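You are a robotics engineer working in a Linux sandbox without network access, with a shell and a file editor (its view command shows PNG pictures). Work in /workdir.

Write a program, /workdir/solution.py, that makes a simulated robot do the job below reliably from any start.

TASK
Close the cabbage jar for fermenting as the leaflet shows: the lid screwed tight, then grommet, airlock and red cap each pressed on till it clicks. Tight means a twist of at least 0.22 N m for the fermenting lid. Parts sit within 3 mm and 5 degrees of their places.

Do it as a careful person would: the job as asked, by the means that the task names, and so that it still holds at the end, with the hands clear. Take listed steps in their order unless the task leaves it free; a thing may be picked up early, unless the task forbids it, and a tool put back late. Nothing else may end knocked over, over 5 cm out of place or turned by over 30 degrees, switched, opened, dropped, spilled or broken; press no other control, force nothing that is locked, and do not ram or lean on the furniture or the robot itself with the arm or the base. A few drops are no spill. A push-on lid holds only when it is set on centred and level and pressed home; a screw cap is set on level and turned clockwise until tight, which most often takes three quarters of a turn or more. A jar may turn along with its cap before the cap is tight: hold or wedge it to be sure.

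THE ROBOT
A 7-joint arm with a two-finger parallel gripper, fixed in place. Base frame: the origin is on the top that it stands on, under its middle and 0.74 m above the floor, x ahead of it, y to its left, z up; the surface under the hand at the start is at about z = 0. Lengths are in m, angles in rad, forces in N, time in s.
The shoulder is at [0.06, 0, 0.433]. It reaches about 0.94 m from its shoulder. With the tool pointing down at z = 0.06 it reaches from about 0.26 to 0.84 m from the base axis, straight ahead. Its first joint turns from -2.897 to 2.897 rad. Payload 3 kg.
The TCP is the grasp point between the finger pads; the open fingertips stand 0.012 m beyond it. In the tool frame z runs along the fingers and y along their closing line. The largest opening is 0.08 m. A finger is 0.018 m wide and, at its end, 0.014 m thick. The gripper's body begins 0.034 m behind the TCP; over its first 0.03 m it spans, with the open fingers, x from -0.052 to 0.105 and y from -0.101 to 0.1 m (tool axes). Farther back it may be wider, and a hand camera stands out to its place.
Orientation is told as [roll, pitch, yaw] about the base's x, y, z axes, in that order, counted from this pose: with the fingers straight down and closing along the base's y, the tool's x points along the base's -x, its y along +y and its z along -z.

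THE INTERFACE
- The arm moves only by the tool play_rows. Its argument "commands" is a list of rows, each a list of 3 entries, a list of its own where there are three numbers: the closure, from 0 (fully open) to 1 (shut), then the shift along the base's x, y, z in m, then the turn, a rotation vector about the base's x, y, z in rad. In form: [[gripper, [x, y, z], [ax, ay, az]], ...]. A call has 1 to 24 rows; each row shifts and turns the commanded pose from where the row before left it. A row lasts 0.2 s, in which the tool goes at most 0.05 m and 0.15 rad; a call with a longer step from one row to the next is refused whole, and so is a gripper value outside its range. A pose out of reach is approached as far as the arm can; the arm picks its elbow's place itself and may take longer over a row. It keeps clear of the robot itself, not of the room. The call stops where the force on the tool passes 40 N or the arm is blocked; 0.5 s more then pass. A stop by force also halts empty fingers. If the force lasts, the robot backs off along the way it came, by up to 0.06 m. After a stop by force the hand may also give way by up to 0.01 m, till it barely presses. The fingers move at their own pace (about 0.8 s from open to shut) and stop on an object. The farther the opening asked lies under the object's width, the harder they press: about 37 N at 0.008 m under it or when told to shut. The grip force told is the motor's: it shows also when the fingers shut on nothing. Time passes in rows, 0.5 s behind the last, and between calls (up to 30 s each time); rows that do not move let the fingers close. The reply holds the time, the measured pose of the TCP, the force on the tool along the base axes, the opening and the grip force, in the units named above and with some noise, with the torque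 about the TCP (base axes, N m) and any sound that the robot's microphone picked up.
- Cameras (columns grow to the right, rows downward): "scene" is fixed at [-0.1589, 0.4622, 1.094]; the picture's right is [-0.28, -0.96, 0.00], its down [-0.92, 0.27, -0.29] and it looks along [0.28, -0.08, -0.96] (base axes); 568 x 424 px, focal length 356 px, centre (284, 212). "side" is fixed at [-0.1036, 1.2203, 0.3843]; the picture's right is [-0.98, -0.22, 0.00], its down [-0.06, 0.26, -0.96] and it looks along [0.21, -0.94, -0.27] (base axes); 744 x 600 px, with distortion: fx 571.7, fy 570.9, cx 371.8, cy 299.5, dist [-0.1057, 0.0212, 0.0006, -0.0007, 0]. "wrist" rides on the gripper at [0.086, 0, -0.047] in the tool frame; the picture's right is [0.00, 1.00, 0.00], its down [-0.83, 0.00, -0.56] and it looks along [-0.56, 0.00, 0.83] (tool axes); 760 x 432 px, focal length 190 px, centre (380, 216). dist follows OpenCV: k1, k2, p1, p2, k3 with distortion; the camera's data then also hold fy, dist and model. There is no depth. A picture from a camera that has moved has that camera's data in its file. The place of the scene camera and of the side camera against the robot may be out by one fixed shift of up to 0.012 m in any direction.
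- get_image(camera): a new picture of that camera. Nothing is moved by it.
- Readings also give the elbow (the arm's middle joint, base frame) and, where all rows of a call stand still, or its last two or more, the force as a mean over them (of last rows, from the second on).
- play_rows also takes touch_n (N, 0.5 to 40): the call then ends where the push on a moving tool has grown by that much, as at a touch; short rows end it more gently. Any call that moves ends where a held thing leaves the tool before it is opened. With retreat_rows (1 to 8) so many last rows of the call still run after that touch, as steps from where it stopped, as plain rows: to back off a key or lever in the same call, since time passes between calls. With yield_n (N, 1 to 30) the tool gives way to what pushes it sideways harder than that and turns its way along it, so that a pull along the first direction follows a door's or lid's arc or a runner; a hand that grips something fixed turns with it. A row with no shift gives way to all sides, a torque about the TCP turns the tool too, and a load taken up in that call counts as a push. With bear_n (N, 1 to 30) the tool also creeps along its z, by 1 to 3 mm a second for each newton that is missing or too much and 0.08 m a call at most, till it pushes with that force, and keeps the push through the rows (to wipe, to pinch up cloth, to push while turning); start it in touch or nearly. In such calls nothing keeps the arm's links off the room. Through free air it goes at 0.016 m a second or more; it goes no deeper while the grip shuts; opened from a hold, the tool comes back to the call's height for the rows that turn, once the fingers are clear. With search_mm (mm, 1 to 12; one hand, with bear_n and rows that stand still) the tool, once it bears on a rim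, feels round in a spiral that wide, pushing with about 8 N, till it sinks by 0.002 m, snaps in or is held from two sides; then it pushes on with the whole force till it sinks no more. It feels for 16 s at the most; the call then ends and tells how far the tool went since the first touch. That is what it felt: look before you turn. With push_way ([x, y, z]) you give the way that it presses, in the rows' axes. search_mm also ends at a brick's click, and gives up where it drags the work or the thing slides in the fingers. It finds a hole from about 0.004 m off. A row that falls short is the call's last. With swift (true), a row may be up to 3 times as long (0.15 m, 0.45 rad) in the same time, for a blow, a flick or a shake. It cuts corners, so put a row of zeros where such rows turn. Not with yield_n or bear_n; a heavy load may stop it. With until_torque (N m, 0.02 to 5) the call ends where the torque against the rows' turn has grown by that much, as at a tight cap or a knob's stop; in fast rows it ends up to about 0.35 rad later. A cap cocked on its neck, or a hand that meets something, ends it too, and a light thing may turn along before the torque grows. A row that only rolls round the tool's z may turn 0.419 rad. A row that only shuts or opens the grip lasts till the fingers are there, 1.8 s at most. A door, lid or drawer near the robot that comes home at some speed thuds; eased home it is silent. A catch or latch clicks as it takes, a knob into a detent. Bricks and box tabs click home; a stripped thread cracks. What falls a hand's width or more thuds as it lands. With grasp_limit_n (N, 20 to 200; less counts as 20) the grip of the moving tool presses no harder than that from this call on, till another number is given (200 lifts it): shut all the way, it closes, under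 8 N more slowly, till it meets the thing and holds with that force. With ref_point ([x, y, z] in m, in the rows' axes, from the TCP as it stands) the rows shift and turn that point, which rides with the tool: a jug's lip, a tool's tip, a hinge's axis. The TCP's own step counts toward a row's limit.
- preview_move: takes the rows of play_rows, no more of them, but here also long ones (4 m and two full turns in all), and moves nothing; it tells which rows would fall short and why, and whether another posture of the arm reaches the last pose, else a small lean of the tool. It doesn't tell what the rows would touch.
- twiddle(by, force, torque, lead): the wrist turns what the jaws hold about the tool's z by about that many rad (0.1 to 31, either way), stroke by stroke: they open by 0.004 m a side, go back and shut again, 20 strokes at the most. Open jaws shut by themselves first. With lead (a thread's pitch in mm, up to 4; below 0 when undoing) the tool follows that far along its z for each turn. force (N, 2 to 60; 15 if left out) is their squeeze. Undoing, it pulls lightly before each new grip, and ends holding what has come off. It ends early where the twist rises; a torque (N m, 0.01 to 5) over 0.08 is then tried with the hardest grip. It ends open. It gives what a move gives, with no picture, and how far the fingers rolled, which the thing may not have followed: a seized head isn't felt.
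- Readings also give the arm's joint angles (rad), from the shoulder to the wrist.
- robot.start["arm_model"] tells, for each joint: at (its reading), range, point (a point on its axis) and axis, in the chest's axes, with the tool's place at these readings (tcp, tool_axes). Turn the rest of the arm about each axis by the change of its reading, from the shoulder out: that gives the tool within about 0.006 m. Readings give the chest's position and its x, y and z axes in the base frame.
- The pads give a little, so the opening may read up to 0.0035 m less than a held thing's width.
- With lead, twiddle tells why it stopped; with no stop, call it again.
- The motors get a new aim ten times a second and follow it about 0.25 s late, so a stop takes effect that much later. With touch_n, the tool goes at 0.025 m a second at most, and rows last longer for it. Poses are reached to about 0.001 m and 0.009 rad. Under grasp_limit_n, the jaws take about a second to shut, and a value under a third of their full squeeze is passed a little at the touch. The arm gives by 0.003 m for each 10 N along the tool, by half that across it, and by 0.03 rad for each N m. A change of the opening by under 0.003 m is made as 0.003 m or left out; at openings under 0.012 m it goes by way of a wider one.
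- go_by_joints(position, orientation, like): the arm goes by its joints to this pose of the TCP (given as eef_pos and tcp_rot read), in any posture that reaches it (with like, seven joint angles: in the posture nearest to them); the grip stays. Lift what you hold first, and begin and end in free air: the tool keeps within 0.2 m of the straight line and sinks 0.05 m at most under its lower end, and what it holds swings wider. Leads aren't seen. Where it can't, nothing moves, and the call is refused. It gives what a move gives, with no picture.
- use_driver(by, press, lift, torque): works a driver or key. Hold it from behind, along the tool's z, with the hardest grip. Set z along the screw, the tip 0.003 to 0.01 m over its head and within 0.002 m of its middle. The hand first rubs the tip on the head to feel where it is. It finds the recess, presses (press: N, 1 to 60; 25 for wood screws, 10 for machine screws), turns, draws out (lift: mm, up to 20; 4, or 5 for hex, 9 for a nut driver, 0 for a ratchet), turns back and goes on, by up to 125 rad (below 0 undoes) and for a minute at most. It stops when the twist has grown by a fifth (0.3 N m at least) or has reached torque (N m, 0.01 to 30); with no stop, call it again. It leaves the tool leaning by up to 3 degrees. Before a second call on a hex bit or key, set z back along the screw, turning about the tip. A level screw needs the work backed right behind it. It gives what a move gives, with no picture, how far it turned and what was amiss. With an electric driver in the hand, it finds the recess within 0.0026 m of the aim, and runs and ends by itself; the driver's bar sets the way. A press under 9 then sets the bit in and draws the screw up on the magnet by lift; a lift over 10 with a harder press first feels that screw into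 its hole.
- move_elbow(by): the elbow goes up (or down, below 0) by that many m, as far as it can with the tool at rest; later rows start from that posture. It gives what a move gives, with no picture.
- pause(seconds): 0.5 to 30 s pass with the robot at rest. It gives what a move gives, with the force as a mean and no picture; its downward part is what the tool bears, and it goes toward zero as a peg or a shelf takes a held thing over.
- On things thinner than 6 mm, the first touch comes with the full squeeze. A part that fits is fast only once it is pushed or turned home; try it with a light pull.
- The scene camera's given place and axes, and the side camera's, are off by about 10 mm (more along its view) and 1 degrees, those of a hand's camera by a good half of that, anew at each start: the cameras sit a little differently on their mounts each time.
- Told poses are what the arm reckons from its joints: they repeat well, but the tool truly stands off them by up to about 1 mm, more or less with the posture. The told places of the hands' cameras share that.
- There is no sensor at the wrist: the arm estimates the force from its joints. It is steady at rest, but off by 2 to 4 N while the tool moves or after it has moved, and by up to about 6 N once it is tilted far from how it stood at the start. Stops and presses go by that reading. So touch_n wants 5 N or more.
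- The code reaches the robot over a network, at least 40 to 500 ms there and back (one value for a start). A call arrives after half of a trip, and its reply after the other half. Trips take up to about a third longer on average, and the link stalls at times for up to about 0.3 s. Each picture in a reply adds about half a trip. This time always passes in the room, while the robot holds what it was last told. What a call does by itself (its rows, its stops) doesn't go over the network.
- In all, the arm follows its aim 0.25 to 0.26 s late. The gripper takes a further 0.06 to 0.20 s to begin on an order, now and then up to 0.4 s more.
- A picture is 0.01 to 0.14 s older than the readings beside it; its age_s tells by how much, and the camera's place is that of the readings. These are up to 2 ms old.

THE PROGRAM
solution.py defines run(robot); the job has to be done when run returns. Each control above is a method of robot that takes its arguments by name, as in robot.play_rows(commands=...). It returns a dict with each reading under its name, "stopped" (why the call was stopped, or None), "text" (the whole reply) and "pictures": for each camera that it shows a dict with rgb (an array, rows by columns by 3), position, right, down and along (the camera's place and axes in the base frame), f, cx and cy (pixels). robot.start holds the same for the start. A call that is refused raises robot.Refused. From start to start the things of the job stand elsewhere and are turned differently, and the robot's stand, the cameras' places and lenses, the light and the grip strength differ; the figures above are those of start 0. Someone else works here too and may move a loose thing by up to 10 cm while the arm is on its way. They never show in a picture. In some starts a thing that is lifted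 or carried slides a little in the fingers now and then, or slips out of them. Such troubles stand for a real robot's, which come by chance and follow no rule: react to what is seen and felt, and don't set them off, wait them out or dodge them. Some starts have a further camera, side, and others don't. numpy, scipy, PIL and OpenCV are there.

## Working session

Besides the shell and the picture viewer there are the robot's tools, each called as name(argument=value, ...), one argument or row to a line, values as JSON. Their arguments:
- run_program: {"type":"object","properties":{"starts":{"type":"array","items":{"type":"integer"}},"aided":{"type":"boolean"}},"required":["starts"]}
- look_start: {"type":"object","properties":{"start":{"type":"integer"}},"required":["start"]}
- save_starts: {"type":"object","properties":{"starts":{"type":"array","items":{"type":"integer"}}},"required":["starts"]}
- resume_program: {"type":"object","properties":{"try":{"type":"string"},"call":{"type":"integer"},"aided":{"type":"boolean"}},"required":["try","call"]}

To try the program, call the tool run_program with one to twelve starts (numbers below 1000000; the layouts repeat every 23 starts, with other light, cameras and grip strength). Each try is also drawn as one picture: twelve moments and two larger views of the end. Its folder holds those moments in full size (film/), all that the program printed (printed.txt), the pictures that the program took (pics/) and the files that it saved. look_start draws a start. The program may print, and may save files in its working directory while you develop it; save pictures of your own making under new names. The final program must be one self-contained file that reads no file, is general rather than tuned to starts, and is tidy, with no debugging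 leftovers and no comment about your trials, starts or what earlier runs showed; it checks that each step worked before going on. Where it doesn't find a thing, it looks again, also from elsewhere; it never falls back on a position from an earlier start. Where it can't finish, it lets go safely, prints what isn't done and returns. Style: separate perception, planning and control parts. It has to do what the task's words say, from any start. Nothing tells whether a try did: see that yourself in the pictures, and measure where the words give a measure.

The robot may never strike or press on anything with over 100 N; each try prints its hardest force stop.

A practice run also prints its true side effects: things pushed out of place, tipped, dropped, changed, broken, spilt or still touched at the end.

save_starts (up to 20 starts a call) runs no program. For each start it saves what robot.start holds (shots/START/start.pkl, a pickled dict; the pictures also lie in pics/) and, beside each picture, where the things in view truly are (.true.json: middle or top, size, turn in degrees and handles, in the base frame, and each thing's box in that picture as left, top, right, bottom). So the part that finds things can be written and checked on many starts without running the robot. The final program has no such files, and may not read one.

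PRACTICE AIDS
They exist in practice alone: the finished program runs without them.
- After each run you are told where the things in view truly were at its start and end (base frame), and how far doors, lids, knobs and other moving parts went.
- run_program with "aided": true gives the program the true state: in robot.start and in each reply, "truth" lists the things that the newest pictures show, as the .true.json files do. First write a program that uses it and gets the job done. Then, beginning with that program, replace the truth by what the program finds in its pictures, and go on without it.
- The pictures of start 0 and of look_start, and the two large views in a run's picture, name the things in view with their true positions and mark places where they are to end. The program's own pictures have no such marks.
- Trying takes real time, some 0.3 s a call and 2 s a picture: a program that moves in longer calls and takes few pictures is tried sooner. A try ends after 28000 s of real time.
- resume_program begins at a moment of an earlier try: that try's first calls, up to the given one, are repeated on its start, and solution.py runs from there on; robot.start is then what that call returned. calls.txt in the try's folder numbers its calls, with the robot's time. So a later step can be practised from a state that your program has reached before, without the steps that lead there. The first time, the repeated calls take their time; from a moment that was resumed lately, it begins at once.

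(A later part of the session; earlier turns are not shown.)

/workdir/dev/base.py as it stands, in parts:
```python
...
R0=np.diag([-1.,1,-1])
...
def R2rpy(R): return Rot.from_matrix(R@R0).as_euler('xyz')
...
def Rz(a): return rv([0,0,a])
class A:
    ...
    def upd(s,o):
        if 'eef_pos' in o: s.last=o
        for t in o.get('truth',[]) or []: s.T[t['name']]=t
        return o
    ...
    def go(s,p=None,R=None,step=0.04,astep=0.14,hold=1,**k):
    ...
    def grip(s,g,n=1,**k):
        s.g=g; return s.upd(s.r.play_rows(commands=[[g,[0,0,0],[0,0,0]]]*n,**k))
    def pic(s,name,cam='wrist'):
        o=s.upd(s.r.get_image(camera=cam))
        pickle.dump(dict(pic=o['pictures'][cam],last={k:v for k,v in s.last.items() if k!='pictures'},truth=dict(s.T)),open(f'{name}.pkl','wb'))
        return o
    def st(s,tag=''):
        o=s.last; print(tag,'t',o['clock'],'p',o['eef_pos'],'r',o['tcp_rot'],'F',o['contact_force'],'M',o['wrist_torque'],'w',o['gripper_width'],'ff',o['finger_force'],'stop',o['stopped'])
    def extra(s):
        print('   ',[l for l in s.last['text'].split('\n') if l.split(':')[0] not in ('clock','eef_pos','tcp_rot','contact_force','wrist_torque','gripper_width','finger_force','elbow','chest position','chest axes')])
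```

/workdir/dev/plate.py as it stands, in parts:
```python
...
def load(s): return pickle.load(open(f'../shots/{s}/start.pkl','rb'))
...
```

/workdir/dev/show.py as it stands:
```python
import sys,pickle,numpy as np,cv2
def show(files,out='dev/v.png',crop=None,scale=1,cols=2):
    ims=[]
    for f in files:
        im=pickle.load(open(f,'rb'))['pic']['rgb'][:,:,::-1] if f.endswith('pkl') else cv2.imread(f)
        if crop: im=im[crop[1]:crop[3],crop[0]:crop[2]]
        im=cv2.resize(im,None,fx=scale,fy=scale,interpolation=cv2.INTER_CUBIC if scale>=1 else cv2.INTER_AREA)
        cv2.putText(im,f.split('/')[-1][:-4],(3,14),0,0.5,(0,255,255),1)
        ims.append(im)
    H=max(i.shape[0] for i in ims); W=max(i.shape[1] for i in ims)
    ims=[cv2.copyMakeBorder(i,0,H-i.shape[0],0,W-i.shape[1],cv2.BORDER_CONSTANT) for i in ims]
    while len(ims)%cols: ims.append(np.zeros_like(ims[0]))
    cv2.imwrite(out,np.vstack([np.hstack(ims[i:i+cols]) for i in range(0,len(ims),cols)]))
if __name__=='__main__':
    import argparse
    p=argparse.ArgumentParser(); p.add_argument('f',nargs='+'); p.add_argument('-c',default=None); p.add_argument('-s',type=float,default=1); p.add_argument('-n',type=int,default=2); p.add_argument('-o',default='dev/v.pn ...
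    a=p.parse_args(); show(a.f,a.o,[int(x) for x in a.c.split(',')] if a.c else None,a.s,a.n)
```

View /workdir/dev/v.png

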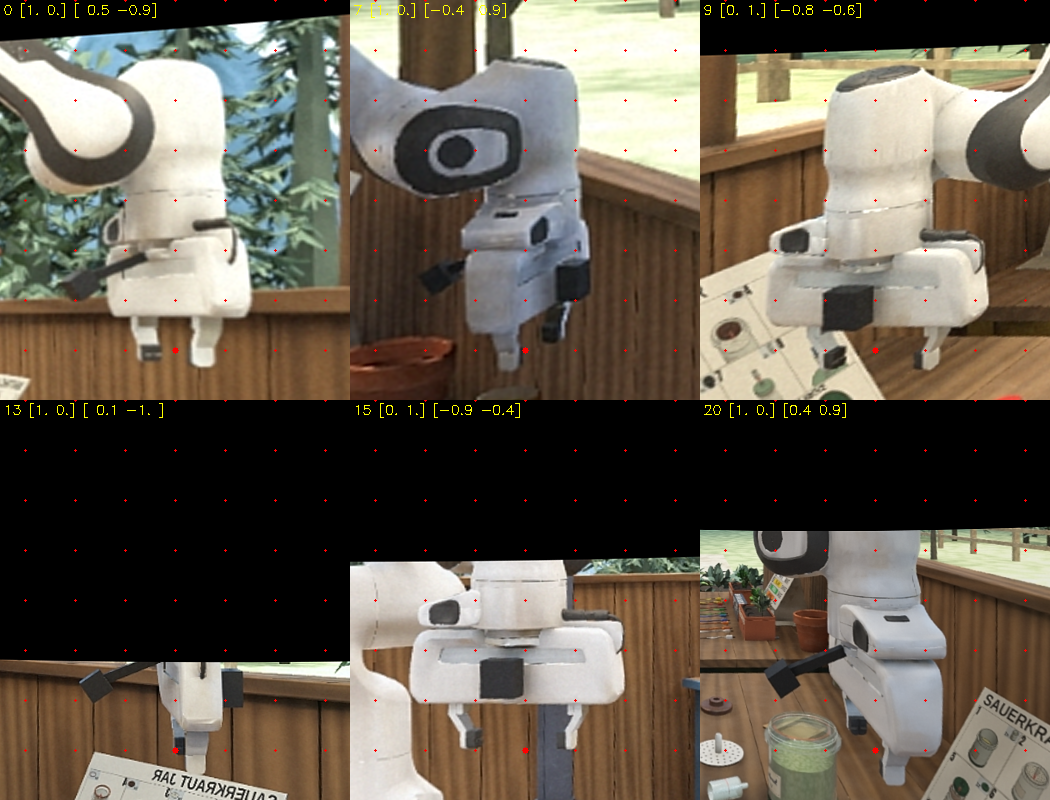

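```bash
mkdir -p /workdir/src; cd /workdir/src; cat > a_geometry.py <<'E'
"""Closes the cabbage jar as its leaflet shows.

Order of assembly: follower, weight, gasket, lid, grommet, airlock, bell, red cap.
The file has five parts: geometry, perception, planning, control and the job itself.
Poses are 4 x 4 matrices in the base frame; lengths are in metres.
"""
from dataclasses import dataclass, field

import cv2
import numpy as np
from scipy.optimize import least_squares
from scipy.spatial.transform import Rotation

# =============================================================================
# Geometry
# =============================================================================

UP = np.array([0.0, 0.0, 1.0])
TOOL_DOWN = np.diag([-1.0, 1.0, -1.0])


def unit(v):
    v = np.asarray(v, float)
    return v / np.maximum(np.linalg.norm(v, axis=-1, keepdims=True), 1e-12)


def rotation(vector):
    return Rotation.from_rotvec(vector).as_matrix()


def rotation_vector(matrix):
    return Rotation.from_matrix(matrix).as_rotvec()


def heading(angle):
    return np.array([np.cos(angle), np.sin(angle), 0.0])


def angle_between(a, b):
    return float(np.arccos(np.clip(unit(a) @ unit(b), -1.0, 1.0)))


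def turn_onto(a, b):
    """The smallest rotation that takes direction a to direction b."""
    axis = np.cross(a, b)
    if np.linalg.norm(axis) < 1e-9:
        axis = np.cross(a, [0.3, 0.8, 0.5])
    return rotation(unit(axis) * angle_between(a, b))


def pose(position=(0, 0, 0), axes=None):
    matrix = np.eye(4)
    matrix[:3, 3] = position
    if axes is not None:
        matrix[:3, :3] = axes
    return matrix


def inverse(matrix):
    return pose(-matrix[:3, :3].T @ matrix[:3, 3], matrix[:3, :3].T)


def transform(matrix, points):
    return np.asarray(points) @ matrix[:3, :3].T + matrix[:3, 3]


def shifted(matrix, shift):
    return pose(matrix[:3, 3] + shift, matrix[:3, :3])


def spun(matrix, angle):
    """A pose turned about its own z axis."""
    return matrix @ pose(axes=rotation(UP * angle))


def pose_gap(a, b):
    """The shift and the turn, in base axes, that lead from pose a to pose b."""
    return b[:3, 3] - a[:3, 3], rotation_vector(b[:3, :3] @ a[:3, :3].T)


def blend(a, b, share):
    shift, turn = pose_gap(a, b)
    return pose(a[:3, 3] + share * shift, rotation(share * turn) @ a[:3, :3])


def tilt_of(matrix):
    return angle_between(matrix[:3, 2], UP)


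def circle(radius, height, count):
    angles = np.arange(count) * 2 * np.pi / count
    return np.c_[radius * np.cos(angles), radius * np.sin(angles), np.full(count, height)]


E
cat > c_kin.py <<'E'
class Kinematics:
    """The arm's chain of joints and a cover of spheres for its links."""

    def __init__(self, start):
        model = start["arm_model"]
        chest = pose(start["chest position"], Rotation.from_matrix(np.array(start["chest axes"]).T).as_matrix())
        self.reference = np.array(model["at"])
        self.low, self.high = np.array(model["range"]).T
        self.points = transform(chest, model["point"])
        self.axes = unit(np.array(model["axis"]) @ chest[:3, :3].T)
        self.tool = chest @ pose(model["tcp"], Rotation.from_matrix(np.array(model["tool_axes"]).T).as_matrix())
        self.shoulder = self.points[0]
        self.cross = np.array([np.cross(np.eye(3), axis) for axis in self.axes])
        self.cover = self._cover_links()

    def _cover_links(self):
        """Spheres (link, centre, radius) around elbow, forearm and wrist."""
        elbow, wrist, tcp = self.points[3], self.points[4], self.tool[:3, 3]
        across_elbow, forearm, across_wrist, along_tool = self.axes[3:]
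        spheres = [(3, elbow + s * across_elbow, 0.065) for s in (-0.05, 0.05)]
        spheres += [(4, wrist - s * forearm, 0.062) for s in (0.22, 0.28, 0.34)]
        spheres += [(4, wrist - s * forearm + 0.08 * across_wrist, 0.048) for s in (0, 0.05, 0.10, 0.15)]
        spheres += [(5, wrist + s * across_wrist, 0.055) for s in (0, 0.04)]
        spheres += [(5, tcp - s * along_tool, 0.052) for s in (0.17, 0.21, 0.25)]
        links, centres, radii = zip(*spheres)
        return np.array(links), np.array(centres), np.array(radii)

    def links(self, joints):
        """For each row of joint angles, how each link has moved from the reference posture."""
        change = np.atleast_2d(joints) - self.reference
        sine, versine = np.sin(change)[..., None, None], 1 - np.cos(change)[..., None, None]
        steps = np.tile(np.eye(4), change.shape + (1, 1))
        steps[..., :3, :3] += sine * self.cross + versine * (self.cross @ self.cross)
        steps[..., :3, 3] = self.points - np.einsum("njab,jb->nja", steps[..., :3, :3], self.points)
        for joint in range(1, 7):
            steps[:, joint] = steps[:, joint - 1] @ steps[:, joint]
        return steps

    def forward(self, joints):
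        return self.links(joints)[:, 6] @ self.tool

    def link_spheres(self, joints):
        index, centres, radii = self.cover
        moved = self.links(joints)[:, index]
        return np.einsum("nsab,sb->nsa", moved[..., :3, :3], centres) + moved[..., :3, 3], radii

    def solve(self, goals, seeds, rounds=40, settle=0.0):
        """Joint angles for many tool poses at once, and how far each one misses (m).

        With settle, the arm's spare freedom is used to keep the elbow up and off the limits.
        """
        goals = np.reshape(goals, (-1, 4, 4))
        low, high = self.low + 0.03, self.high - 0.03
        joints = np.clip(np.broadcast_to(seeds, (len(goals), 7)), low, high)
        for round_ in range(rounds + 1):
            links = self.links(joints)
            tools = links[:, 6] @ self.tool
            turn = rotation_vector(goals[:, :3, :3] @ tools[:, :3, :3].transpose(0, 2, 1))
            error = np.c_[goals[:, :3, 3] - tools[:, :3, 3], 0.25 * turn]
            miss = np.linalg.norm(error, axis=1)
            if round_ == rounds or (not settle and miss.max() < 1e-5):
                return joints, miss
            axes = np.einsum("njab,jb->nja", links[..., :3, :3], self.axes)
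            points = np.einsum("njab,jb->nja", links[..., :3, :3], self.points) + links[..., :3, 3]
            jacobian = np.concatenate([np.cross(axes, tools[:, None, :3, 3] - points), 0.25 * axes], 2)
            wish = np.zeros_like(joints)
            if settle and round_ < rounds - 6:
                wish[:, 2] = -joints[:, 2]
                wish[:, 4] = -0.2 * joints[:, 4]
                wish += 3 * (np.maximum(low + 0.25 - joints, 0) - np.maximum(joints - high + 0.25, 0))
                wish *= settle
            step = self._step(jacobian, error, wish, miss)
            free = ~(((joints <= low) & (step < 0)) | ((joints >= high) & (step > 0)))
            if not free.all():
                step = self._step(jacobian * free[..., None], error, wish * free, miss)
            step *= np.minimum(1, 0.4 / np.maximum(np.abs(step).max(1, keepdims=True), 1e-9))
            joints = np.clip(joints + step, low, high)

    @staticmethod
    def _step(jacobian, error, wish, miss):
        damping = (1e-5 + 0.03 * miss)[:, None, None] * np.eye(6)
        rest = error - np.einsum("nje,nj->ne", jacobian, wish)
        weights = np.linalg.solve(jacobian.transpose(0, 2, 1) @ jacobian + damping, rest[..., None])
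        return wish + (jacobian @ weights)[..., 0]

    def natural(self, goals):
        """Elbow-up joint angles for many tool poses, and how far each one misses."""
        goals = np.reshape(goals, (-1, 4, 4))
        wrists = goals[:, :3, 3] - 0.2 * goals[:, :3, 2] - self.shoulder
        seeds = np.tile([0.0, 0.3, 0.0, 2.1, 0.0, 0.74, 0.0], (len(goals), 1))
        seeds[:, 0] = np.arctan2(wrists[:, 1], wrists[:, 0])
        seeded = self.forward(seeds)
        for seed, start, goal in zip(seeds, seeded, goals):
            left = (turn_onto(start[:3, 2], goal[:3, 2]) @ start[:3, :3]).T @ goal[:3, :3]
            middle = (self.low[6] + self.high[6]) / 2
            seed[6] = middle + (np.arctan2(left[1, 0], left[0, 0]) - middle + np.pi) % (2 * np.pi) - np.pi
        return self.solve(goals, seeds, settle=0.3)

    def slack(self, joints):
        """How far the joint nearest to a limit is from it."""
        return np.minimum(joints - self.low, self.high - joints).min(-1)


E
cd ../dev; cat > t_kin.py <<'E'
import pickle,time
exec(open('../src/a_geometry.py').read()); exec(open('../src/c_kin.py').read())
d=pickle.load(open('../shots/12/start.pkl','rb')); K=Kinematics(d)
for q,p in [([0.223, 0.635, -0.035, 1.855, 0.026, 0.651, 0.002],[0.689, 0.1203, 0.1758]),([0.766, -1.251, -1.093, 3.032, -1.066, 1.302, 0.728],[0.3167, -0.0201, 0.2981]),([-0.679, 0.658, 0.166, 2.793, 0.326, -0.319, -0.37],[0.3166, -0.1658, 0.0372])]:
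    print(np.round(K.forward(np.array(q))[0,:3,3]-p,4))
for z in (0.02,0.06,0.15,0.3):
    xs=np.arange(0.2,0.95,0.01); t=time.time()
    q,m=K.natural([pose([x,0,z],TOOL_DOWN) for x in xs]); ok=m<5e-4
    print(z,xs[ok].min(),xs[ok].max(),ok.sum(),np.round(q[ok][0],2),np.round(q[ok][-1],2),time.time()-t)
E
python3 t_kin.py
```

```text
[ 0.0004 -0.0003  0.001 ]
[ 0.0004 -0.      0.0006]
[0.0003 0.0003 0.0003]
0.02 0.3100000000000001 0.8300000000000005 53 [ 0.    0.77 -0.    2.88 -0.   -0.52  0.  ] [ 0.    1.46 -0.    0.75 -0.    0.94  0.  ] 0.03471660614013672
0.06 0.2900000000000001 0.8400000000000005 56 [ 0.21  0.63 -0.26  3.01 -0.32 -0.5   0.28] [ 0.    1.39 -0.    0.76 -0.    0.99  0.  ] 0.029425382614135742
0.15 0.22000000000000003 0.8600000000000005 61 [-0.14  0.11 -0.26  3.01 -2.34 -0.04  1.94] [ 0.    1.31 -0.    0.66 -0.    1.16  0.  ] 0.03067326545715332
0.3 0.3300000000000001 0.8600000000000005 54 [ 0.82 -1.1  -1.03  3.01 -0.98  1.17  0.69] [ 0.    1.1  -0.    0.67 -0.    1.37  0.  ] 0.029115676879882812
```

```bash
cd /workdir; cat > dev/ph.py <<'E'
class B(A):
    def tr(s,n): t=s.T[n]; print('   truth',n,t['centre'],t['yaw'],t['tilt'],t['foot_top_z'])
    def c(s,n): return np.array(s.T[n]['centre'])
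    def over(s,c,R,z=0.25):
        s.go([s.p[0],s.p[1],max(z,s.p[2])],hold=0)
        q,m=s.K.natural(pose([c[0],c[1],z],R)); t=s.last['clock']
        s.upd(s.r.go_by_joints(position=[float(c[0]),float(c[1]),z],orientation=R2rpy(R).tolist(),like=q[0].tolist()))
        print('  gbj',round(s.last['clock']-t,1),np.round(np.array(s.last['joint angles'])-q[0],2),np.round(s.p-[c[0],c[1],z],4),m)
    def fine(s,p,R,n=2):
        for i in range(n): s.go(p,R,hold=1)
        print('  fine',np.round((s.p-p)*1000,1),np.round(Rot.from_matrix(s.R@R.T).as_rotvec()*1000))
    def radial(s,c,d=0): return Rz(np.arctan2(c[1],c[0]-.06)+d)@R0
    def down(s,d,touch=6,step=0.002,way=(0,0,-1)):
        n=int(np.ceil(d/step)); o=s.upd(s.r.play_rows(commands=[[s.g,(np.array(way)*d/n).tolist(),[0,0,0]]]*n,touch_n=touch)); s.st('down'); s.extra(); return o
    def width(s,w): s.grip(1-w/0.08)
E
cat src/a_geometry.py src/c_kin.py dev/base.py dev/ph.py > solution.py; cat >> solution.py <<'E'
def run(robot):
    a=B(robot); a.K=Kinematics(robot.start)
    J=a.c('cabbage jar'); RJ=a.radial(J)
    for n,h,zj,w in [('cabbage follower',0.037,0.092,0.015),('stoneware weight',0.027,0.098,0.04)]:
        c=a.c(n); R=a.radial(c); a.width(w+0.025); a.over(c,R); a.fine([c[0],c[1],h],R)
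        a.grip(1.0); a.st('grip'); a.go(a.p+[0,0,.05]); a.st('lift'); a.pic(n[-4:]+'_held'); a.tr(n)
        a.over(J,RJ); a.fine([J[0],J[1],0.16+h],RJ); a.pic(n[-4:]+'_above'); a.tr(n)
        a.go([J[0],J[1],zj+h+0.012],RJ,step=0.01); a.st('pre'); a.down(0.016)
        a.width(w+0.012); a.go(a.p+[0,0,.06]); a.pic(n[-4:]+'_done'); a.tr(n)
    n='jar gasket'; c=a.c(n); a.tr(n)
    u=np.array([np.cos(np.radians(a.T[n]['yaw'])),np.sin(np.radians(a.T[n]['yaw'])),0])
    R=Rz(np.radians(a.T[n]['yaw'])+np.pi/2)@R0
    g=c+u*0.0685; a.width(0.03); a.over(g,R); a.fine([g[0],g[1],0.06],R); a.pic('gasket_pre'); a.fine([g[0],g[1],0.027],R)
    a.grip(1.0); a.st('grip'); a.go(a.p+[0,0,.05]); a.st('lift'); a.pic('gasket_held'); a.tr(n)
    off=a.R.T@(-u*0.0685)
    g=J-RJ@off; a.over(g,RJ); a.fine([g[0],g[1],0.18],RJ); a.pic('gasket_above'); a.tr(n); a.st()
    a.fine([g[0],g[1],0.168],RJ); a.down(0.01,step=0.001); a.pic('gasket_down'); a.tr(n)
    a.width(0.02); a.go(a.p+[0,0,.04]); a.pic('gasket_done'); a.tr(n); a.tr('cabbage jar')
E
```

```text
(no output)
```

run_program(
  starts=[20],
  aided=true,
)

```text
start 20: the program ran to its end; ended at 73 s after 59 calls; force stops 2, the hardest at 40 N; side effects: none; picture: runs/006_start20/film.png
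truly, at the start (base frame, m): cabbage jar middle [0.384, 0.086, 0.075], turned -84.0 degrees; cabbage follower middle [0.231, 0.268, 0.023], turned -147.0 degrees; stoneware weight middle [0.238, 0.513, 0.014], turned -165.0 degrees; jar gasket middle [0.444, 0.363, 0.018], turned -51.0 degrees; airlock bell middle [0.249, -0.266, 0.018], turned -43.0 degrees; fermenting lid middle [0.402, -0.11, 0.019], turned -124.0 degrees; lid grommet middle [0.36, -0.256, 0.009], turned -103.0 degrees; airlock body middle [0.244, 0.103, 0.018], turned -162.0 degrees; airlock cap middle [0.395, -0.325, 0.006], turned 140.0 degrees; sauerkraut leaflet middle [0.621, -0.236, 0.133], turned -88.0 degrees; airlock block middle [0.26, -0.11, 0.012], turned -90.0 degrees
truly, at the end (base frame, m): cabbage jar middle [0.384, 0.086, 0.075], turned -84.0 degrees; cabbage follower middle [0.384, 0.086, 0.115], turned 170.0 degrees; stoneware weight middle [0.384, 0.085, 0.111], turned 144.0 degrees; jar gasket middle [0.384, 0.086, 0.132], turned -74.0 degrees; airlock bell middle [0.249, -0.266, 0.018], turned -43.0 degrees; fermenting lid middle [0.402, -0.11, 0.019], turned -124.0 degrees; lid grommet middle [0.36, -0.256, 0.009], turned -103.0 degrees; airlock body middle [0.244, 0.103, 0.018], turned -162.0 degrees; airlock cap middle [0.395, -0.325, 0.006], turned 140.0 degrees; airlock block middle [0.26, -0.11, 0.012], turned -90.0 degrees; sauerkraut leaflet middle [0.621, -0.236, 0.133], turned -88.0 degrees; gasket rest middle [0.451, 0.354, 0.008], turned -51.0 degrees
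 -0.002, 0.26] F [0.2, -0.9, -1.3] M [0.16, 0.04, 0.01] w 0.0394 ff 32.8 stop stopped in row 8: the force on the tool changed by as much as was asked; the commanded pose now lies on the row's line, as far along as the tool got
    ['joint angles: [0.274, 0.271, -0.012, 2.868, 0.005, 0.002, -0.003]', "joints allow a turn about the tool's z of: [2.967, -4.538]", 'stops so far: 1, the hardest at 40 N', "stopped in row 8: the force on the tool changed by as much as was asked; the commanded pose now lies on the row's line, as far along as the tool got"]
   truth stoneware weight [0.384, 0.085, 0.111] 144.0 0 [0.097, 0.125]
   truth jar gasket [0.444, 0.363, 0.018] -51.0 0 [0.016, 0.02]
  gbj 2.0 [-0.03 -0.    0.03  0.   -0.01 -0.    0.01] [-0.0002  0.0001  0.0002] [1.39544473e-16]
  fine [-0.5 -0.2 -0.2] [-1.  6. -1.]
STOP stopped in row 2: the force on the tool passed its limit at 40 N (the readings are from after the stop); the commanded pose is now the measured one
  fine [-0.5 -0.3  2.2] [3. 3. 2.]
grip t 58.9 p [0.4867, 0.31, 0.0293] r [-0.002, -0.002, 0.682] F [-1.5, 1.0, 6.8] M [0.17, 0.1, -0.07] w 0.0067 ff 34.2 stop None
lift t 60.1 p [0.4863, 0.3093, 0.0767] r [-0.005, -0.002, 0.682] F [-0.2, 0.7, 0.4] M [-0.03, 0.08, -0.03] w 0.0067 ff 33.9 stop None
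   truth jar gasket [0.443, 0.362, 0.073] -50.0 8 [0.061, 0.085]
  gbj 1.7 [ 0.04  0.   -0.04 -0.   -0.03  0.01  0.02] [-0.0009 -0.0001 -0.0001] [1.76717146e-16]
  fine [0.  0.6 0.1] [ 4. -2.  1.]
   truth jar gasket [0.384, 0.086, 0.177] -75.0 8 [0.165, 0.189]
 t 65.8 p [0.4015, 0.0204, 0.1801] r [0.003, -0.003, 0.26] F [-0.5, 0.4, 1.8] M [0.05, -0.07, 0.06] w 0.0067 ff 33.9 stop None
  fine [-0.2  0.   0. ] [-3.  3.  1.]
down t 70.1 p [0.4022, 0.0196, 0.1631] r [-0.002, 0.004, 0.26] F [-0.1, 0.2, -0.4] M [-0.07, 0.03, 0.09] w 0.0067 ff 34.2 stop stopped in row 8: the force on the tool changed by as much as was asked; the commanded pose now lies on the row's line, as far along as the tool got
    ['joint angles: [0.115, 0.112, -0.051, 2.882, 0.023, 0.152, -0.218]', "joints allow a turn about the tool's z of: [3.142, -4.363]", 'stops so far: 2, the hardest at 40 N', "stopped in row 8: the force on the tool changed by as much as was asked; the commanded pose now lies on the row's line, as far along as the tool got"]
   truth jar gasket [0.385, 0.086, 0.156] -75.0 5 [0.147, 0.165]
   truth jar gasket [0.384, 0.086, 0.132] -74.0 0 [0.13, 0.134]
   truth cabbage jar [0.384, 0.086, 0.075] -84.0 0 [0.0, 0.15]
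```

```bash
cd /workdir; R=runs/006_start20; head -32 $R/printed.txt | grep -v "joint angles" | cut -c1-170; python3 dev/show.py $R/ower_held.pkl $R/ower_done.pkl $R/ight_above.pkl $R/ight_done.pkl $R/gasket_pre.pkl $R/gasket_held.pkl $R/gasket_above.pkl $R/gasket_down.pkl $R/gasket_done.pkl -c 170,100,690,420 -s 1 -n 3
```

```text
  gbj 3.7 [-0.02  0.    0.03 -0.    0.02  0.   -0.01] [-0.0003  0.0002 -0.0006] [1.8258712e-16]
  fine [ 0.4  0.8 -0.5] [ 0. -4. -3.]
grip t 9.7 p [0.2315, 0.2687, 0.0365] r [-0.003, -0.002, 1.0] F [-1.8, -0.9, 1.1] M [0.17, -0.17, -0.05] w 0.0154 ff 33.8 stop None
lift t 10.9 p [0.2309, 0.2681, 0.0871] r [-0.003, -0.002, 1.0] F [0.1, 0.6, 0.1] M [-0.02, 0.07, -0.05] w 0.0154 ff 33.8 stop None
   truth cabbage follower [0.231, 0.268, 0.074] -147.0 0 [0.051, 0.097]
  gbj 2.0 [-0.01  0.    0.01 -0.   -0.    0.    0.  ] [ 0.0002 -0.0005  0.0001] [1.52901011e-16]
  fine [ 0.   0.3 -0.1] [ 3. -1.  1.]
   truth cabbage follower [0.384, 0.087, 0.184] 170.0 0 [0.16, 0.207]
pre t 19.0 p [0.3829, 0.0854, 0.141] r [-0.002, 0.005, 0.26] F [0.2, -0.5, 0.6] M [0.16, 0.03, -0.04] w 0.0154 ff 34.1 stop None
down t 21.2 p [0.3844, 0.0858, 0.1283] r [-0.002, 0.003, 0.26] F [-1.0, 0.5, 0.7] M [0.03, 0.0, -0.02] w 0.0154 ff 33.9 stop stopped in row 8: the force on the tool chang
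   truth cabbage follower [0.384, 0.086, 0.115] 170.0 0 [0.092, 0.138]
  gbj 3.0 [-0.03 -0.    0.03 -0.   -0.01  0.    0.01] [ 0.0008 -0.0004  0.0004] [1.69063441e-16]
STOP stopped in row 7: the force on the tool passed its limit at 40 N (the readings are from after the stop); the commanded pose is now the measured one
  fine [-0.3  1.   0.4] [ 1. -0.  0.]
grip t 34.7 p [0.2373, 0.5136, 0.0275] r [0.0, 0.0, 1.237] F [0.7, -0.3, 2.0] M [0.1, 0.17, -0.09] w 0.0396 ff 34.2 stop None
lift t 35.9 p [0.2378, 0.5129, 0.0769] r [-0.002, 0.0, 1.237] F [-0.3, 0.1, -0.9] M [0.09, 0.07, -0.05] w 0.0396 ff 33.9 stop None
   truth stoneware weight [0.237, 0.512, 0.064] -165.0 0 [0.049, 0.078]
  gbj 2.3 [-0.   -0.    0.    0.   -0.   -0.    0.01] [ 0.0003 -0.0006  0.0001] [1.52901011e-16]
  fine [0.2 1.  0.2] [2. 4. 1.]
   truth stoneware weight [0.383, 0.087, 0.174] 144.0 0 [0.16, 0.188]
pre t 44.2 p [0.3841, 0.0855, 0.1368] r [-0.004, -0.002, 0.26] F [0.2, -0.4, -3.2] M [0.15, 0.17, -0.04] w 0.0394 ff 33.4 stop None
down t 46.5 p [0.3848, 0.0855, 0.1247] r [-0.004, -0.002, 0.26] F [0.2, -0.9, -1.3] M [0.16, 0.04, 0.01] w 0.0394 ff 32.8 stop stopped in row 8: the force on the tool cha
   truth stoneware weight [0.384, 0.085, 0.111] 144.0 0 [0.097, 0.125]
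   truth jar gasket [0.444, 0.363, 0.018] -51.0 0 [0.016, 0.02]
  gbj 2.0 [-0.03 -0.    0.03  0.   -0.01 -0.    0.01] [-0.0002  0.0001  0.0002] [1.39544473e-16]
  fine [-0.5 -0.2 -0.2] [-1.  6. -1.]
STOP stopped in row 2: the force on the tool passed its limit at 40 N (the readings are from after the stop); the commanded pose is now the measured one
  fine [-0.5 -0.3  2.2] [3. 3. 2.]
grip t 58.9 p [0.4867, 0.31, 0.0293] r [-0.002, -0.002, 0.682] F [-1.5, 1.0, 6.8] M [0.17, 0.1, -0.07] w 0.0067 ff 34.2 stop None
lift t 60.1 p [0.4863, 0.3093, 0.0767] r [-0.005, -0.002, 0.682] F [-0.2, 0.7, 0.4] M [-0.03, 0.08, -0.03] w 0.0067 ff 33.9 stop None
```

View /workdir/dev/v.png

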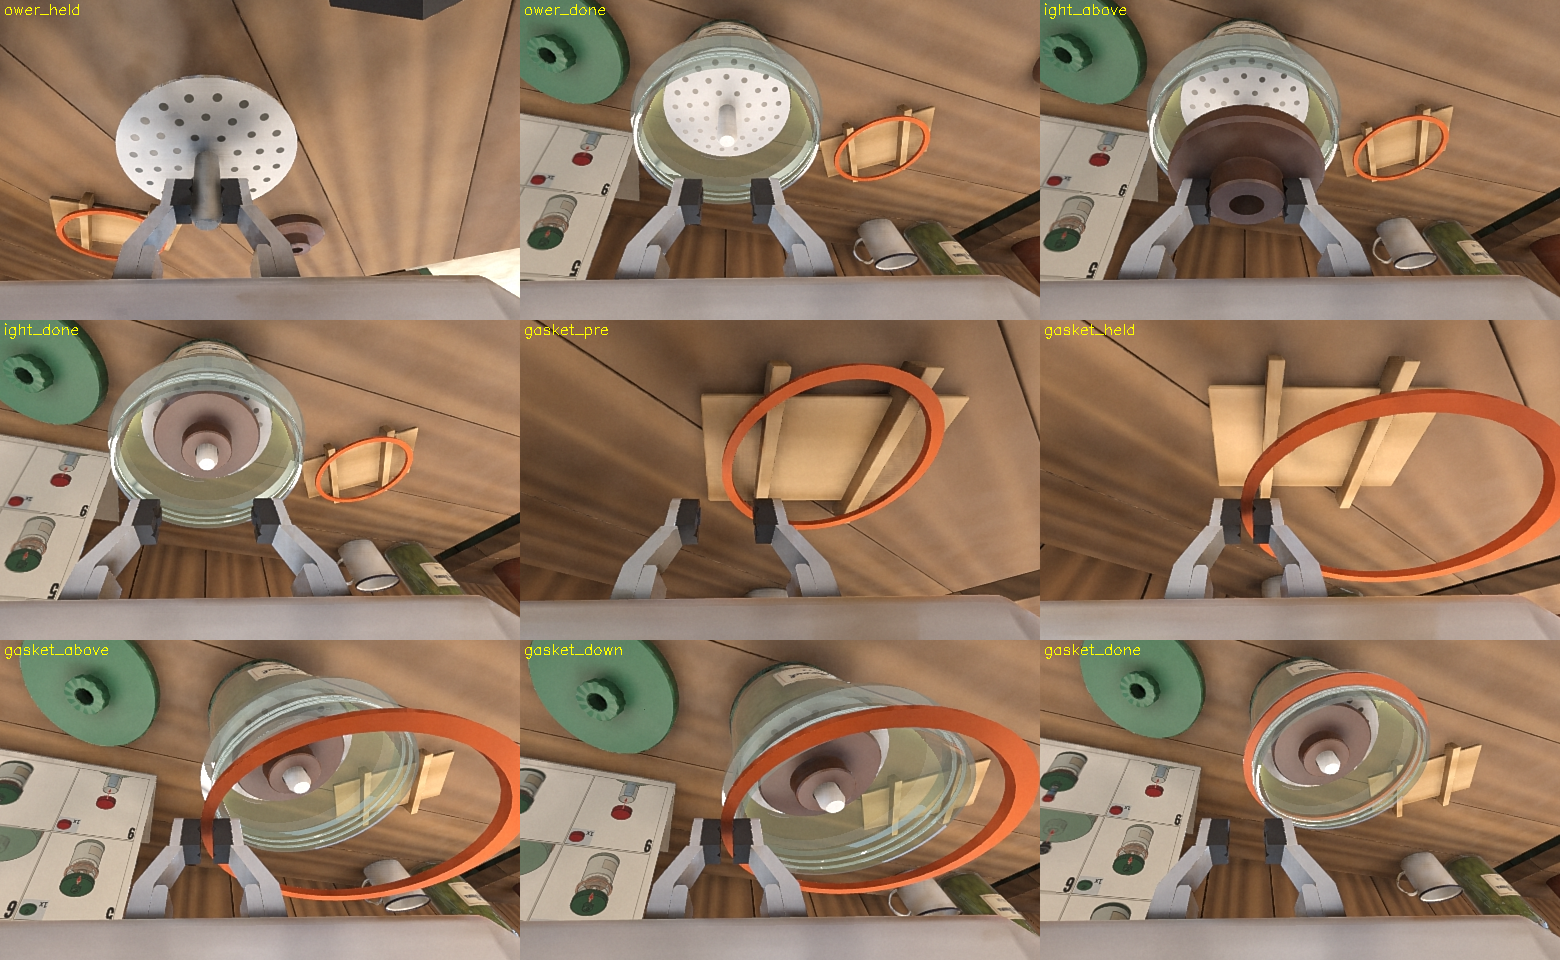

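```bash
cd /workdir; cat src/a_geometry.py src/c_kin.py dev/base.py dev/ph.py > solution.py; cat >> solution.py <<'E'
def run(robot):
    print(list(robot.start))
    a=B(robot); a.g=1-0.02/0.08; a.upd(robot.pause(seconds=0.5)); a.upd(robot.get_image(camera='scene'))
    a.K=Kinematics(pickle.load(open('/workdir/shots/20/start.pkl','rb')))
    J=np.array([0.384,0.086,0]); RJ=a.radial(J,2.9)
    n='fermenting lid'; c=np.array([0.402,-0.11,0]); R=a.radial(c,1.57); h=0.037
    a.width(0.065); a.over(c,R); a.go([c[0],c[1],h+.03],R); a.go([c[0],c[1],h],R,step=0.008); a.fine([c[0],c[1],h],R,1)
    a.grip(1.0); a.st('grip'); a.go(a.p+[0,0,.05]); a.st('lift'); a.pic('lid_held'); a.tr(n)
    a.over(J,RJ); a.go([J[0],J[1],0.165+h],RJ,step=0.02); a.fine([J[0],J[1],0.156+h],RJ); a.pic('lid_above'); a.tr(n)
    a.down(0.03); a.pic('lid_down'); a.tr(n)
    for k in range(11):
        o=a.upd(robot.play_rows(commands=[[1,[0,0,0],[0,0,-0.1]]]*5,bear_n=8)); a.st('turn'); a.pic('x'); a.tr(n); a.tr('cabbage jar')
        if o['stopped']: print(o['text'])
E
```

```text
(no output)
```

resume_program(
  try="runs/006_start20",
  call=59,
  aided=true,
)

```text
start 20: the program ran to its end; ended at 115 s after 41 calls; force stops 2, the hardest at 40 N; side effects: kraut lid is still touched; picture: runs/007_start20/film.png
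truly, at the start (base frame, m): cabbage jar middle [0.384, 0.086, 0.075], turned -84.0 degrees; cabbage follower middle [0.231, 0.268, 0.023], turned -147.0 degrees; stoneware weight middle [0.238, 0.513, 0.014], turned -165.0 degrees; jar gasket middle [0.444, 0.363, 0.018], turned -51.0 degrees; airlock bell middle [0.249, -0.266, 0.018], turned -43.0 degrees; fermenting lid middle [0.402, -0.11, 0.019], turned -124.0 degrees; lid grommet middle [0.36, -0.256, 0.009], turned -103.0 degrees; airlock body middle [0.244, 0.103, 0.018], turned -162.0 degrees; airlock cap middle [0.395, -0.325, 0.006], turned 140.0 degrees; sauerkraut leaflet middle [0.621, -0.236, 0.133], turned -88.0 degrees; airlock block middle [0.26, -0.11, 0.012], turned -90.0 degrees
truly, at the end (base frame, m): cabbage jar middle [0.384, 0.086, 0.075], turned -84.0 degrees; cabbage follower middle [0.384, 0.085, 0.115], turned 170.0 degrees; stoneware weight middle [0.384, 0.085, 0.111], turned 143.0 degrees; jar gasket middle [0.384, 0.086, 0.132], turned -75.0 degrees; airlock bell middle [0.249, -0.266, 0.018], turned -43.0 degrees; fermenting lid middle [0.384, 0.086, 0.155], turned 31.0 degrees; lid grommet middle [0.36, -0.256, 0.009], turned -103.0 degrees; airlock body middle [0.244, 0.103, 0.018], turned -162.0 degrees; airlock cap middle [0.395, -0.325, 0.006], turned 140.0 degrees; airlock block middle [0.26, -0.11, 0.012], turned -90.0 degrees; gasket rest middle [0.451, 0.354, 0.008], turned -51.0 degrees; sauerkraut leaflet middle [0.621, -0.236, 0.133], turned -88.0 degrees
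 truth fermenting lid [0.384, 0.086, 0.158] -72.0 0 [0.14, 0.177]
   truth cabbage jar [0.384, 0.086, 0.075] -84.0 0 [0.0, 0.15]
turn t 101.1 p [0.3836, 0.0857, 0.1806] r [-0.004, 0.001, 1.658] F [-0.9, -0.6, 4.0] M [0.22, 0.03, 0.07] w 0.0372 ff 33.6 stop None
   truth fermenting lid [0.384, 0.086, 0.158] -100.0 0 [0.139, 0.177]
   truth cabbage jar [0.384, 0.086, 0.075] -84.0 0 [0.0, 0.15]
turn t 102.8 p [0.3835, 0.0856, 0.1804] r [-0.002, 0.0, 1.157] F [-2.0, 0.7, 8.4] M [-0.02, 0.04, 0.04] w 0.0372 ff 33.8 stop None
   truth fermenting lid [0.384, 0.086, 0.158] -129.0 0 [0.139, 0.176]
   truth cabbage jar [0.384, 0.086, 0.075] -84.0 0 [0.0, 0.15]
turn t 104.5 p [0.3834, 0.0857, 0.1801] r [-0.002, 0.0, 0.656] F [-3.2, -1.0, 8.3] M [0.16, -0.11, -0.01] w 0.0372 ff 34.0 stop None
   truth fermenting lid [0.384, 0.086, 0.157] -158.0 0 [0.139, 0.176]
   truth cabbage jar [0.384, 0.086, 0.075] -84.0 0 [0.0, 0.15]
turn t 106.3 p [0.3832, 0.0857, 0.1797] r [0.0, 0.0, 0.152] F [-4.1, 0.0, 5.8] M [0.11, -0.11, 0.03] w 0.0372 ff 34.3 stop None
   truth fermenting lid [0.384, 0.086, 0.157] 174.0 0 [0.138, 0.176]
   truth cabbage jar [0.384, 0.086, 0.075] -84.0 0 [0.0, 0.15]
turn t 108.0 p [0.3832, 0.0857, 0.1793] r [0.0, 0.002, -0.35] F [-3.6, 2.9, 7.0] M [-0.13, -0.01, -0.02] w 0.0372 ff 34.1 stop None
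   truth fermenting lid [0.384, 0.086, 0.157] 145.0 0 [0.138, 0.176]
   truth cabbage jar [0.384, 0.086, 0.075] -84.0 0 [0.0, 0.15]
turn t 109.8 p [0.3835, 0.0857, 0.179] r [0.0, 0.005, -0.846] F [-4.7, 3.3, 3.7] M [0.12, -0.06, -0.1] w 0.0372 ff 34.3 stop None
   truth fermenting lid [0.384, 0.086, 0.156] 116.0 0 [0.138, 0.175]
   truth cabbage jar [0.384, 0.086, 0.075] -84.0 0 [0.0, 0.15]
turn t 111.5 p [0.3835, 0.0857, 0.1787] r [0.0, 0.007, -1.346] F [-3.4, 3.9, 5.6] M [-0.2, 0.09, 0.04] w 0.0372 ff 33.9 stop None
   truth fermenting lid [0.384, 0.086, 0.156] 88.0 0 [0.137, 0.175]
   truth cabbage jar [0.384, 0.086, 0.075] -84.0 0 [0.0, 0.15]
turn t 113.2 p [0.3835, 0.0859, 0.1784] r [0.0, 0.009, -1.843] F [-3.7, 4.0, 5.5] M [0.19, 0.19, -0.13] w 0.0372 ff 33.7 stop None
   truth fermenting lid [0.384, 0.086, 0.156] 59.0 0 [0.137, 0.175]
   truth cabbage jar [0.384, 0.086, 0.075] -84.0 0 [0.0, 0.15]
turn t 115.2 p [0.383, 0.0857, 0.1767] r [-0.005, 0.003, -2.346] F [-10.0, 0.1, 23.8] M [0.17, 0.31, -0.04] w 0.0372 ff 34.7 stop None
   truth fermenting lid [0.384, 0.086, 0.155] 31.0 0 [0.137, 0.174]
   truth cabbage jar [0.384, 0.086, 0.075] -84.0 0 [0.0, 0.15]
```

```bash
cd /workdir; head -18 runs/007_start20/printed.txt | cut -c1-260; tail -3 runs/007_start20/calls.txt; cat src/a_geometry.py src/c_kin.py dev/base.py dev/ph.py > solution.py; cat >> solution.py <<'E'
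def run(robot):
    a=B(robot); a.g=1; a.upd(robot.pause(seconds=0.5)); a.st(); a.extra(); n='fermenting lid'
    a.width(0.06); a.st()
    for k in range(3): a.go(None,Rz(1.5)@a.R,astep=0.3); 
    a.st(); a.extra()
    a.grip(1.0); a.st('grip')
    for k in range(12):
        o=a.upd(robot.play_rows(commands=[[1,[0,0,0],[0,0,-0.06]]]*6,bear_n=8,until_torque=0.5)); a.st('turn'); a.pic('x'); a.tr(n); print(a.T['cabbage jar']['yaw'])
        if o['stopped']: a.extra(); a.upd(robot.pause(seconds=0.5)); a.st()
E
```

```text
['stopped', 'text', 'clock', 'eef_pos', 'tcp_rot', 'contact_force', 'wrist_torque', 'gripper_width', 'finger_force', 'joint angles', 'elbow', 'chest position', 'chest axes', 'stops so far', 'taken', 'truth', 'pictures', 'arm_model']
  gbj 2.7 [ 0.02 -0.   -0.02  0.   -0.01  0.    0.  ] [-0.0002  0.0002  0.    ] [2.53676005e-16]
  fine [-0.1  0.1  0.2] [0. 0. 0.]
grip t 84.7 p [0.4019, -0.11, 0.0372] r [0.0, 0.0, 1.259] F [-1.1, 0.9, 0.6] M [-0.05, -0.14, -0.08] w 0.0374 ff 34.6 stop None
lift t 85.9 p [0.4012, -0.1095, 0.0867] r [0.0, 0.0, 1.259] F [-0.5, 0.5, -0.6] M [0.04, 0.0, -0.11] w 0.0374 ff 34.4 stop None
   truth fermenting lid [0.401, -0.109, 0.068] -124.0 0 [0.049, 0.087]
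  gbj 2.6 [-0.01  0.    0.01 -0.   -0.   -0.    0.  ] [0.0001 0.0003 0.    ] [1.51810318e-16]
  fine [ 0.  -0.6  0.2] [ 4. -3. -2.]
   truth fermenting lid [0.384, 0.086, 0.171] -14.0 0 [0.152, 0.19]
down t 95.8 p [0.3836, 0.0856, 0.1815] r [-0.002, 0.003, -3.126] F [0.4, 0.4, -0.8] M [-0.1, 0.01, 0.06] w 0.0372 ff 33.6 stop stopped in row 7: the force on the tool changed by as much as was asked; the commanded pose now lies on the row's line, as far along 
    ['joint angles: [0.26, 0.016, 0.0, 2.922, 0.009, 0.201, -2.904]', "joints allow a turn about the tool's z of: [4.887, -0.698]", 'stops so far: 2, the hardest at 40 N', "stopped in row 7: the force on the tool changed by as much as was asked; the commanded 
   truth fermenting lid [0.384, 0.086, 0.159] -14.0 0 [0.14, 0.178]
turn t 97.6 p [0.3836, 0.0855, 0.1812] r [-0.003, 0.002, 2.66] F [-3.4, 0.7, 5.7] M [-0.13, 0.01, 0.14] w 0.0372 ff 34.5 stop None
   truth fermenting lid [0.384, 0.086, 0.159] -43.0 0 [0.14, 0.177]
   truth cabbage jar [0.384, 0.086, 0.075] -84.0 0 [0.0, 0.15]
turn t 99.3 p [0.3836, 0.0857, 0.181] r [-0.003, 0.002, 2.159] F [-1.6, 0.5, 6.9] M [-0.05, 0.16, -0.1] w 0.0372 ff 34.1 stop None
   truth fermenting lid [0.384, 0.086, 0.158] -72.0 0 [0.14, 0.177]
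   truth cabbage jar [0.384, 0.086, 0.075] -84.0 0 [0.0, 0.15]
98 113.3 s get_image
99 115.2 s play_rows
100 115.2 s get_image
```

resume_program(
  try="runs/007_start20",
  call=100,
  aided=true,
)

```text
start 20: the program ran to its end; ended at 149 s after 30 calls; force stops 0; side effects: kraut lid is still touched; picture: runs/008_start20/film.png
truly, at the start (base frame, m): cabbage jar middle [0.384, 0.086, 0.075], turned -84.0 degrees; cabbage follower middle [0.231, 0.268, 0.023], turned -147.0 degrees; stoneware weight middle [0.238, 0.513, 0.014], turned -165.0 degrees; jar gasket middle [0.444, 0.363, 0.018], turned -51.0 degrees; airlock bell middle [0.249, -0.266, 0.018], turned -43.0 degrees; fermenting lid middle [0.402, -0.11, 0.019], turned -124.0 degrees; lid grommet middle [0.36, -0.256, 0.009], turned -103.0 degrees; airlock body middle [0.244, 0.103, 0.018], turned -162.0 degrees; airlock cap middle [0.395, -0.325, 0.006], turned 140.0 degrees; sauerkraut leaflet middle [0.621, -0.236, 0.133], turned -88.0 degrees; airlock block middle [0.26, -0.11, 0.012], turned -90.0 degrees
truly, at the end (base frame, m): cabbage jar middle [0.384, 0.085, 0.075], turned -96.0 degrees; cabbage follower middle [0.384, 0.085, 0.115], turned 158.0 degrees; stoneware weight middle [0.384, 0.085, 0.111], turned 132.0 degrees; jar gasket middle [0.385, 0.086, 0.132], turned -86.0 degrees; airlock bell middle [0.249, -0.266, 0.018], turned -43.0 degrees; fermenting lid middle [0.384, 0.085, 0.153], turned 154.0 degrees; lid grommet middle [0.36, -0.256, 0.009], turned -103.0 degrees; airlock body middle [0.244, 0.103, 0.018], turned -162.0 degrees; airlock cap middle [0.395, -0.325, 0.006], turned 140.0 degrees; airlock block middle [0.26, -0.11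, 0.012], turned -90.0 degrees; gasket rest middle [0.451, 0.354, 0.008], turned -51.0 degrees; sauerkraut leaflet middle [0.621, -0.236, 0.133], turned -88.0 degrees
384 ff 33.8 stop None
turn t 127.0 p [0.3845, 0.086, 0.1777] r [0.0, 0.0, 1.794] F [-0.5, 1.2, 7.8] M [0.01, -0.09, 0.09] w 0.0384 ff 34.1 stop None
   truth fermenting lid [0.385, 0.086, 0.155] 10.0 0 [0.137, 0.174]
-92.0
turn t 128.9 p [0.3846, 0.0862, 0.1774] r [0.0, 0.0, 1.438] F [0.7, 3.3, 4.3] M [-0.01, 0.11, -0.04] w 0.0384 ff 34.1 stop None
   truth fermenting lid [0.385, 0.086, 0.155] -10.0 0 [0.136, 0.174]
-92.0
turn t 130.9 p [0.3845, 0.0862, 0.1771] r [0.002, 0.0, 1.077] F [-0.5, 2.7, 7.5] M [0.1, 0.06, 0.06] w 0.0384 ff 33.6 stop None
   truth fermenting lid [0.385, 0.086, 0.155] -31.0 0 [0.136, 0.174]
-92.0
turn t 132.8 p [0.3844, 0.0864, 0.177] r [0.002, 0.004, 0.717] F [-0.1, 3.0, 5.6] M [0.08, 0.16, 0.08] w 0.0384 ff 34.5 stop None
   truth fermenting lid [0.385, 0.086, 0.155] -52.0 0 [0.136, 0.173]
-92.0
turn t 134.8 p [0.3842, 0.0863, 0.1768] r [0.002, 0.0, 0.359] F [3.2, 3.3, 0.9] M [0.0, -0.01, 0.02] w 0.0384 ff 33.7 stop None
   truth fermenting lid [0.385, 0.086, 0.154] -72.0 0 [0.136, 0.173]
-92.0
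turn t 136.9 p [0.3842, 0.0861, 0.1757] r [0.002, 0.002, -0.007] F [2.7, 2.9, 0.1] M [-0.01, -0.39, 0.05] w 0.0384 ff 33.6 stop None
   truth fermenting lid [0.385, 0.086, 0.154] -93.0 0 [0.135, 0.173]
-92.0
turn t 138.9 p [0.3842, 0.0859, 0.1745] r [-0.002, 0.006, -0.372] F [0.6, 2.1, 0.7] M [-0.15, 0.08, -0.03] w 0.0384 ff 34.2 stop None
   truth fermenting lid [0.385, 0.086, 0.154] -114.0 0 [0.135, 0.173]
-92.0
turn t 140.8 p [0.3846, 0.0862, 0.1733] r [0.0, 0.002, -0.728] F [-6.4, -1.0, 21.6] M [-0.07, 0.14, 0.01] w 0.0384 ff 34.0 stop None
   truth fermenting lid [0.385, 0.086, 0.154] -135.0 0 [0.135, 0.173]
-92.0
turn t 142.8 p [0.3849, 0.0859, 0.1728] r [0.0, 0.002, -1.084] F [-3.0, 0.8, 13.8] M [0.1, -0.03, -0.02] w 0.0384 ff 33.8 stop None
   truth fermenting lid [0.385, 0.086, 0.154] -156.0 0 [0.135, 0.172]
-92.0
turn t 144.7 p [0.3848, 0.0858, 0.1725] r [0.002, 0.005, -1.448] F [-0.4, 1.7, 14.0] M [-0.19, 0.21, 0.07] w 0.0384 ff 34.2 stop None
   truth fermenting lid [0.385, 0.086, 0.153] -176.0 0 [0.134, 0.172]
-92.0
turn t 147.0 p [0.3836, 0.0848, 0.1722] r [-0.002, 0.0, -1.799] F [1.0, -2.3, 0.4] M [-0.09, -0.11, 0.36] w 0.0384 ff 34.1 stop None
   truth fermenting lid [0.384, 0.085, 0.153] 164.0 0 [0.134, 0.172]
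-94.0
turn t 149.0 p [0.3841, 0.0861, 0.1721] r [-0.004, 0.007, -2.159] F [-3.7, 1.7, 4.0] M [-0.09, -0.02, 0.04] w 0.0382 ff 33.7 stop None
   truth fermenting lid [0.384, 0.085, 0.153] 154.0 0 [0.134, 0.172]
-96.0
```

```bash
cd /workdir; head -6 runs/008_start20/printed.txt | cut -c1-200; tail -8 runs/008_start20/calls.txt; cat src/a_geometry.py src/c_kin.py dev/base.py dev/ph.py > solution.py; cat >> solution.py <<'E'
def run(robot):
    a=B(robot); a.g=1; n='fermenting lid'
    a.go(a.p+[0,0,0.003]); a.st()
    a.width(0.06); a.go(a.p+[0,0,0.003])
    a.go(None,Rz(2.0)@a.R,astep=0.3); a.pic('x'); a.tr(n); print(a.T['cabbage jar']['yaw'])
    a.width(0.046); a.down(0.012,step=0.001)
    a.grip(1.0); a.st('grip'); a.pic('x'); a.tr(n); print(a.T['cabbage jar']['yaw'])
    a.go(a.p+[0,0,-0.006]); a.st('press')
    for k in range(22):
        o=a.upd(robot.play_rows(commands=[[1,[0,0,0],[0,0,-0.025]]]*2)); a.pic('x'); print(o['eef_pos'],round(np.degrees(o['tcp_rot'][2]),1),o['contact_force'],o['wrist_torque'],o['gripper_width'],a.T[n]['yaw'],a.T['cabbage jar']['yaw'],[k for k in o if 'sound' in k or 'hear' in k])
E
```

```text
 t 116.0 p [0.3838, 0.086, 0.1775] r [0.0, 0.003, -2.346] F [2.3, 0.2, -11.9] M [-0.01, 0.25, 0.06] w 0.0372 ff 33.6 stop None
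    ['mean force: [2.59, 0.19, -10.38]', 'joint angles: [1.676, 0.19, -1.222, 2.873, 0.742, 0.269, 2.084]', 'stops so far: 2, the hardest at 40 N']
 t 117.6 p [0.3838, 0.086, 0.1774] r [0.0, 0.003, -2.348] F [0.9, -0.7, 1.3] M [0.16, 0.21, 0.04] w 0.0602 ff 0.0 stop None
 t 123.5 p [0.3838, 0.0855, 0.1782] r [0.0, 0.005, 2.155] F [0.4, -1.9, 0.5] M [0.29, 0.05, -0.03] w 0.0602 ff 0.0 stop None
    ['joint angles: [0.937, 0.04, -0.646, 2.916, 0.106, 0.192, -1.967]', "joints allow a turn about the tool's z of: [4.712, -1.571]", 'stops so far: 2, the hardest at 40 N']
grip t 125.2 p [0.3845, 0.086, 0.1781] r [-0.002, 0.005, 2.155] F [2.9, 3.2, 1.8] M [0.02, 0.35, -0.05] w 0.0384 ff 33.8 stop None
123 142.8 s play_rows
124 142.8 s get_image
125 144.7 s play_rows
126 144.8 s get_image
127 147.0 s play_rows
128 147.1 s get_image
129 149.0 s play_rows
130 149.1 s get_image
```

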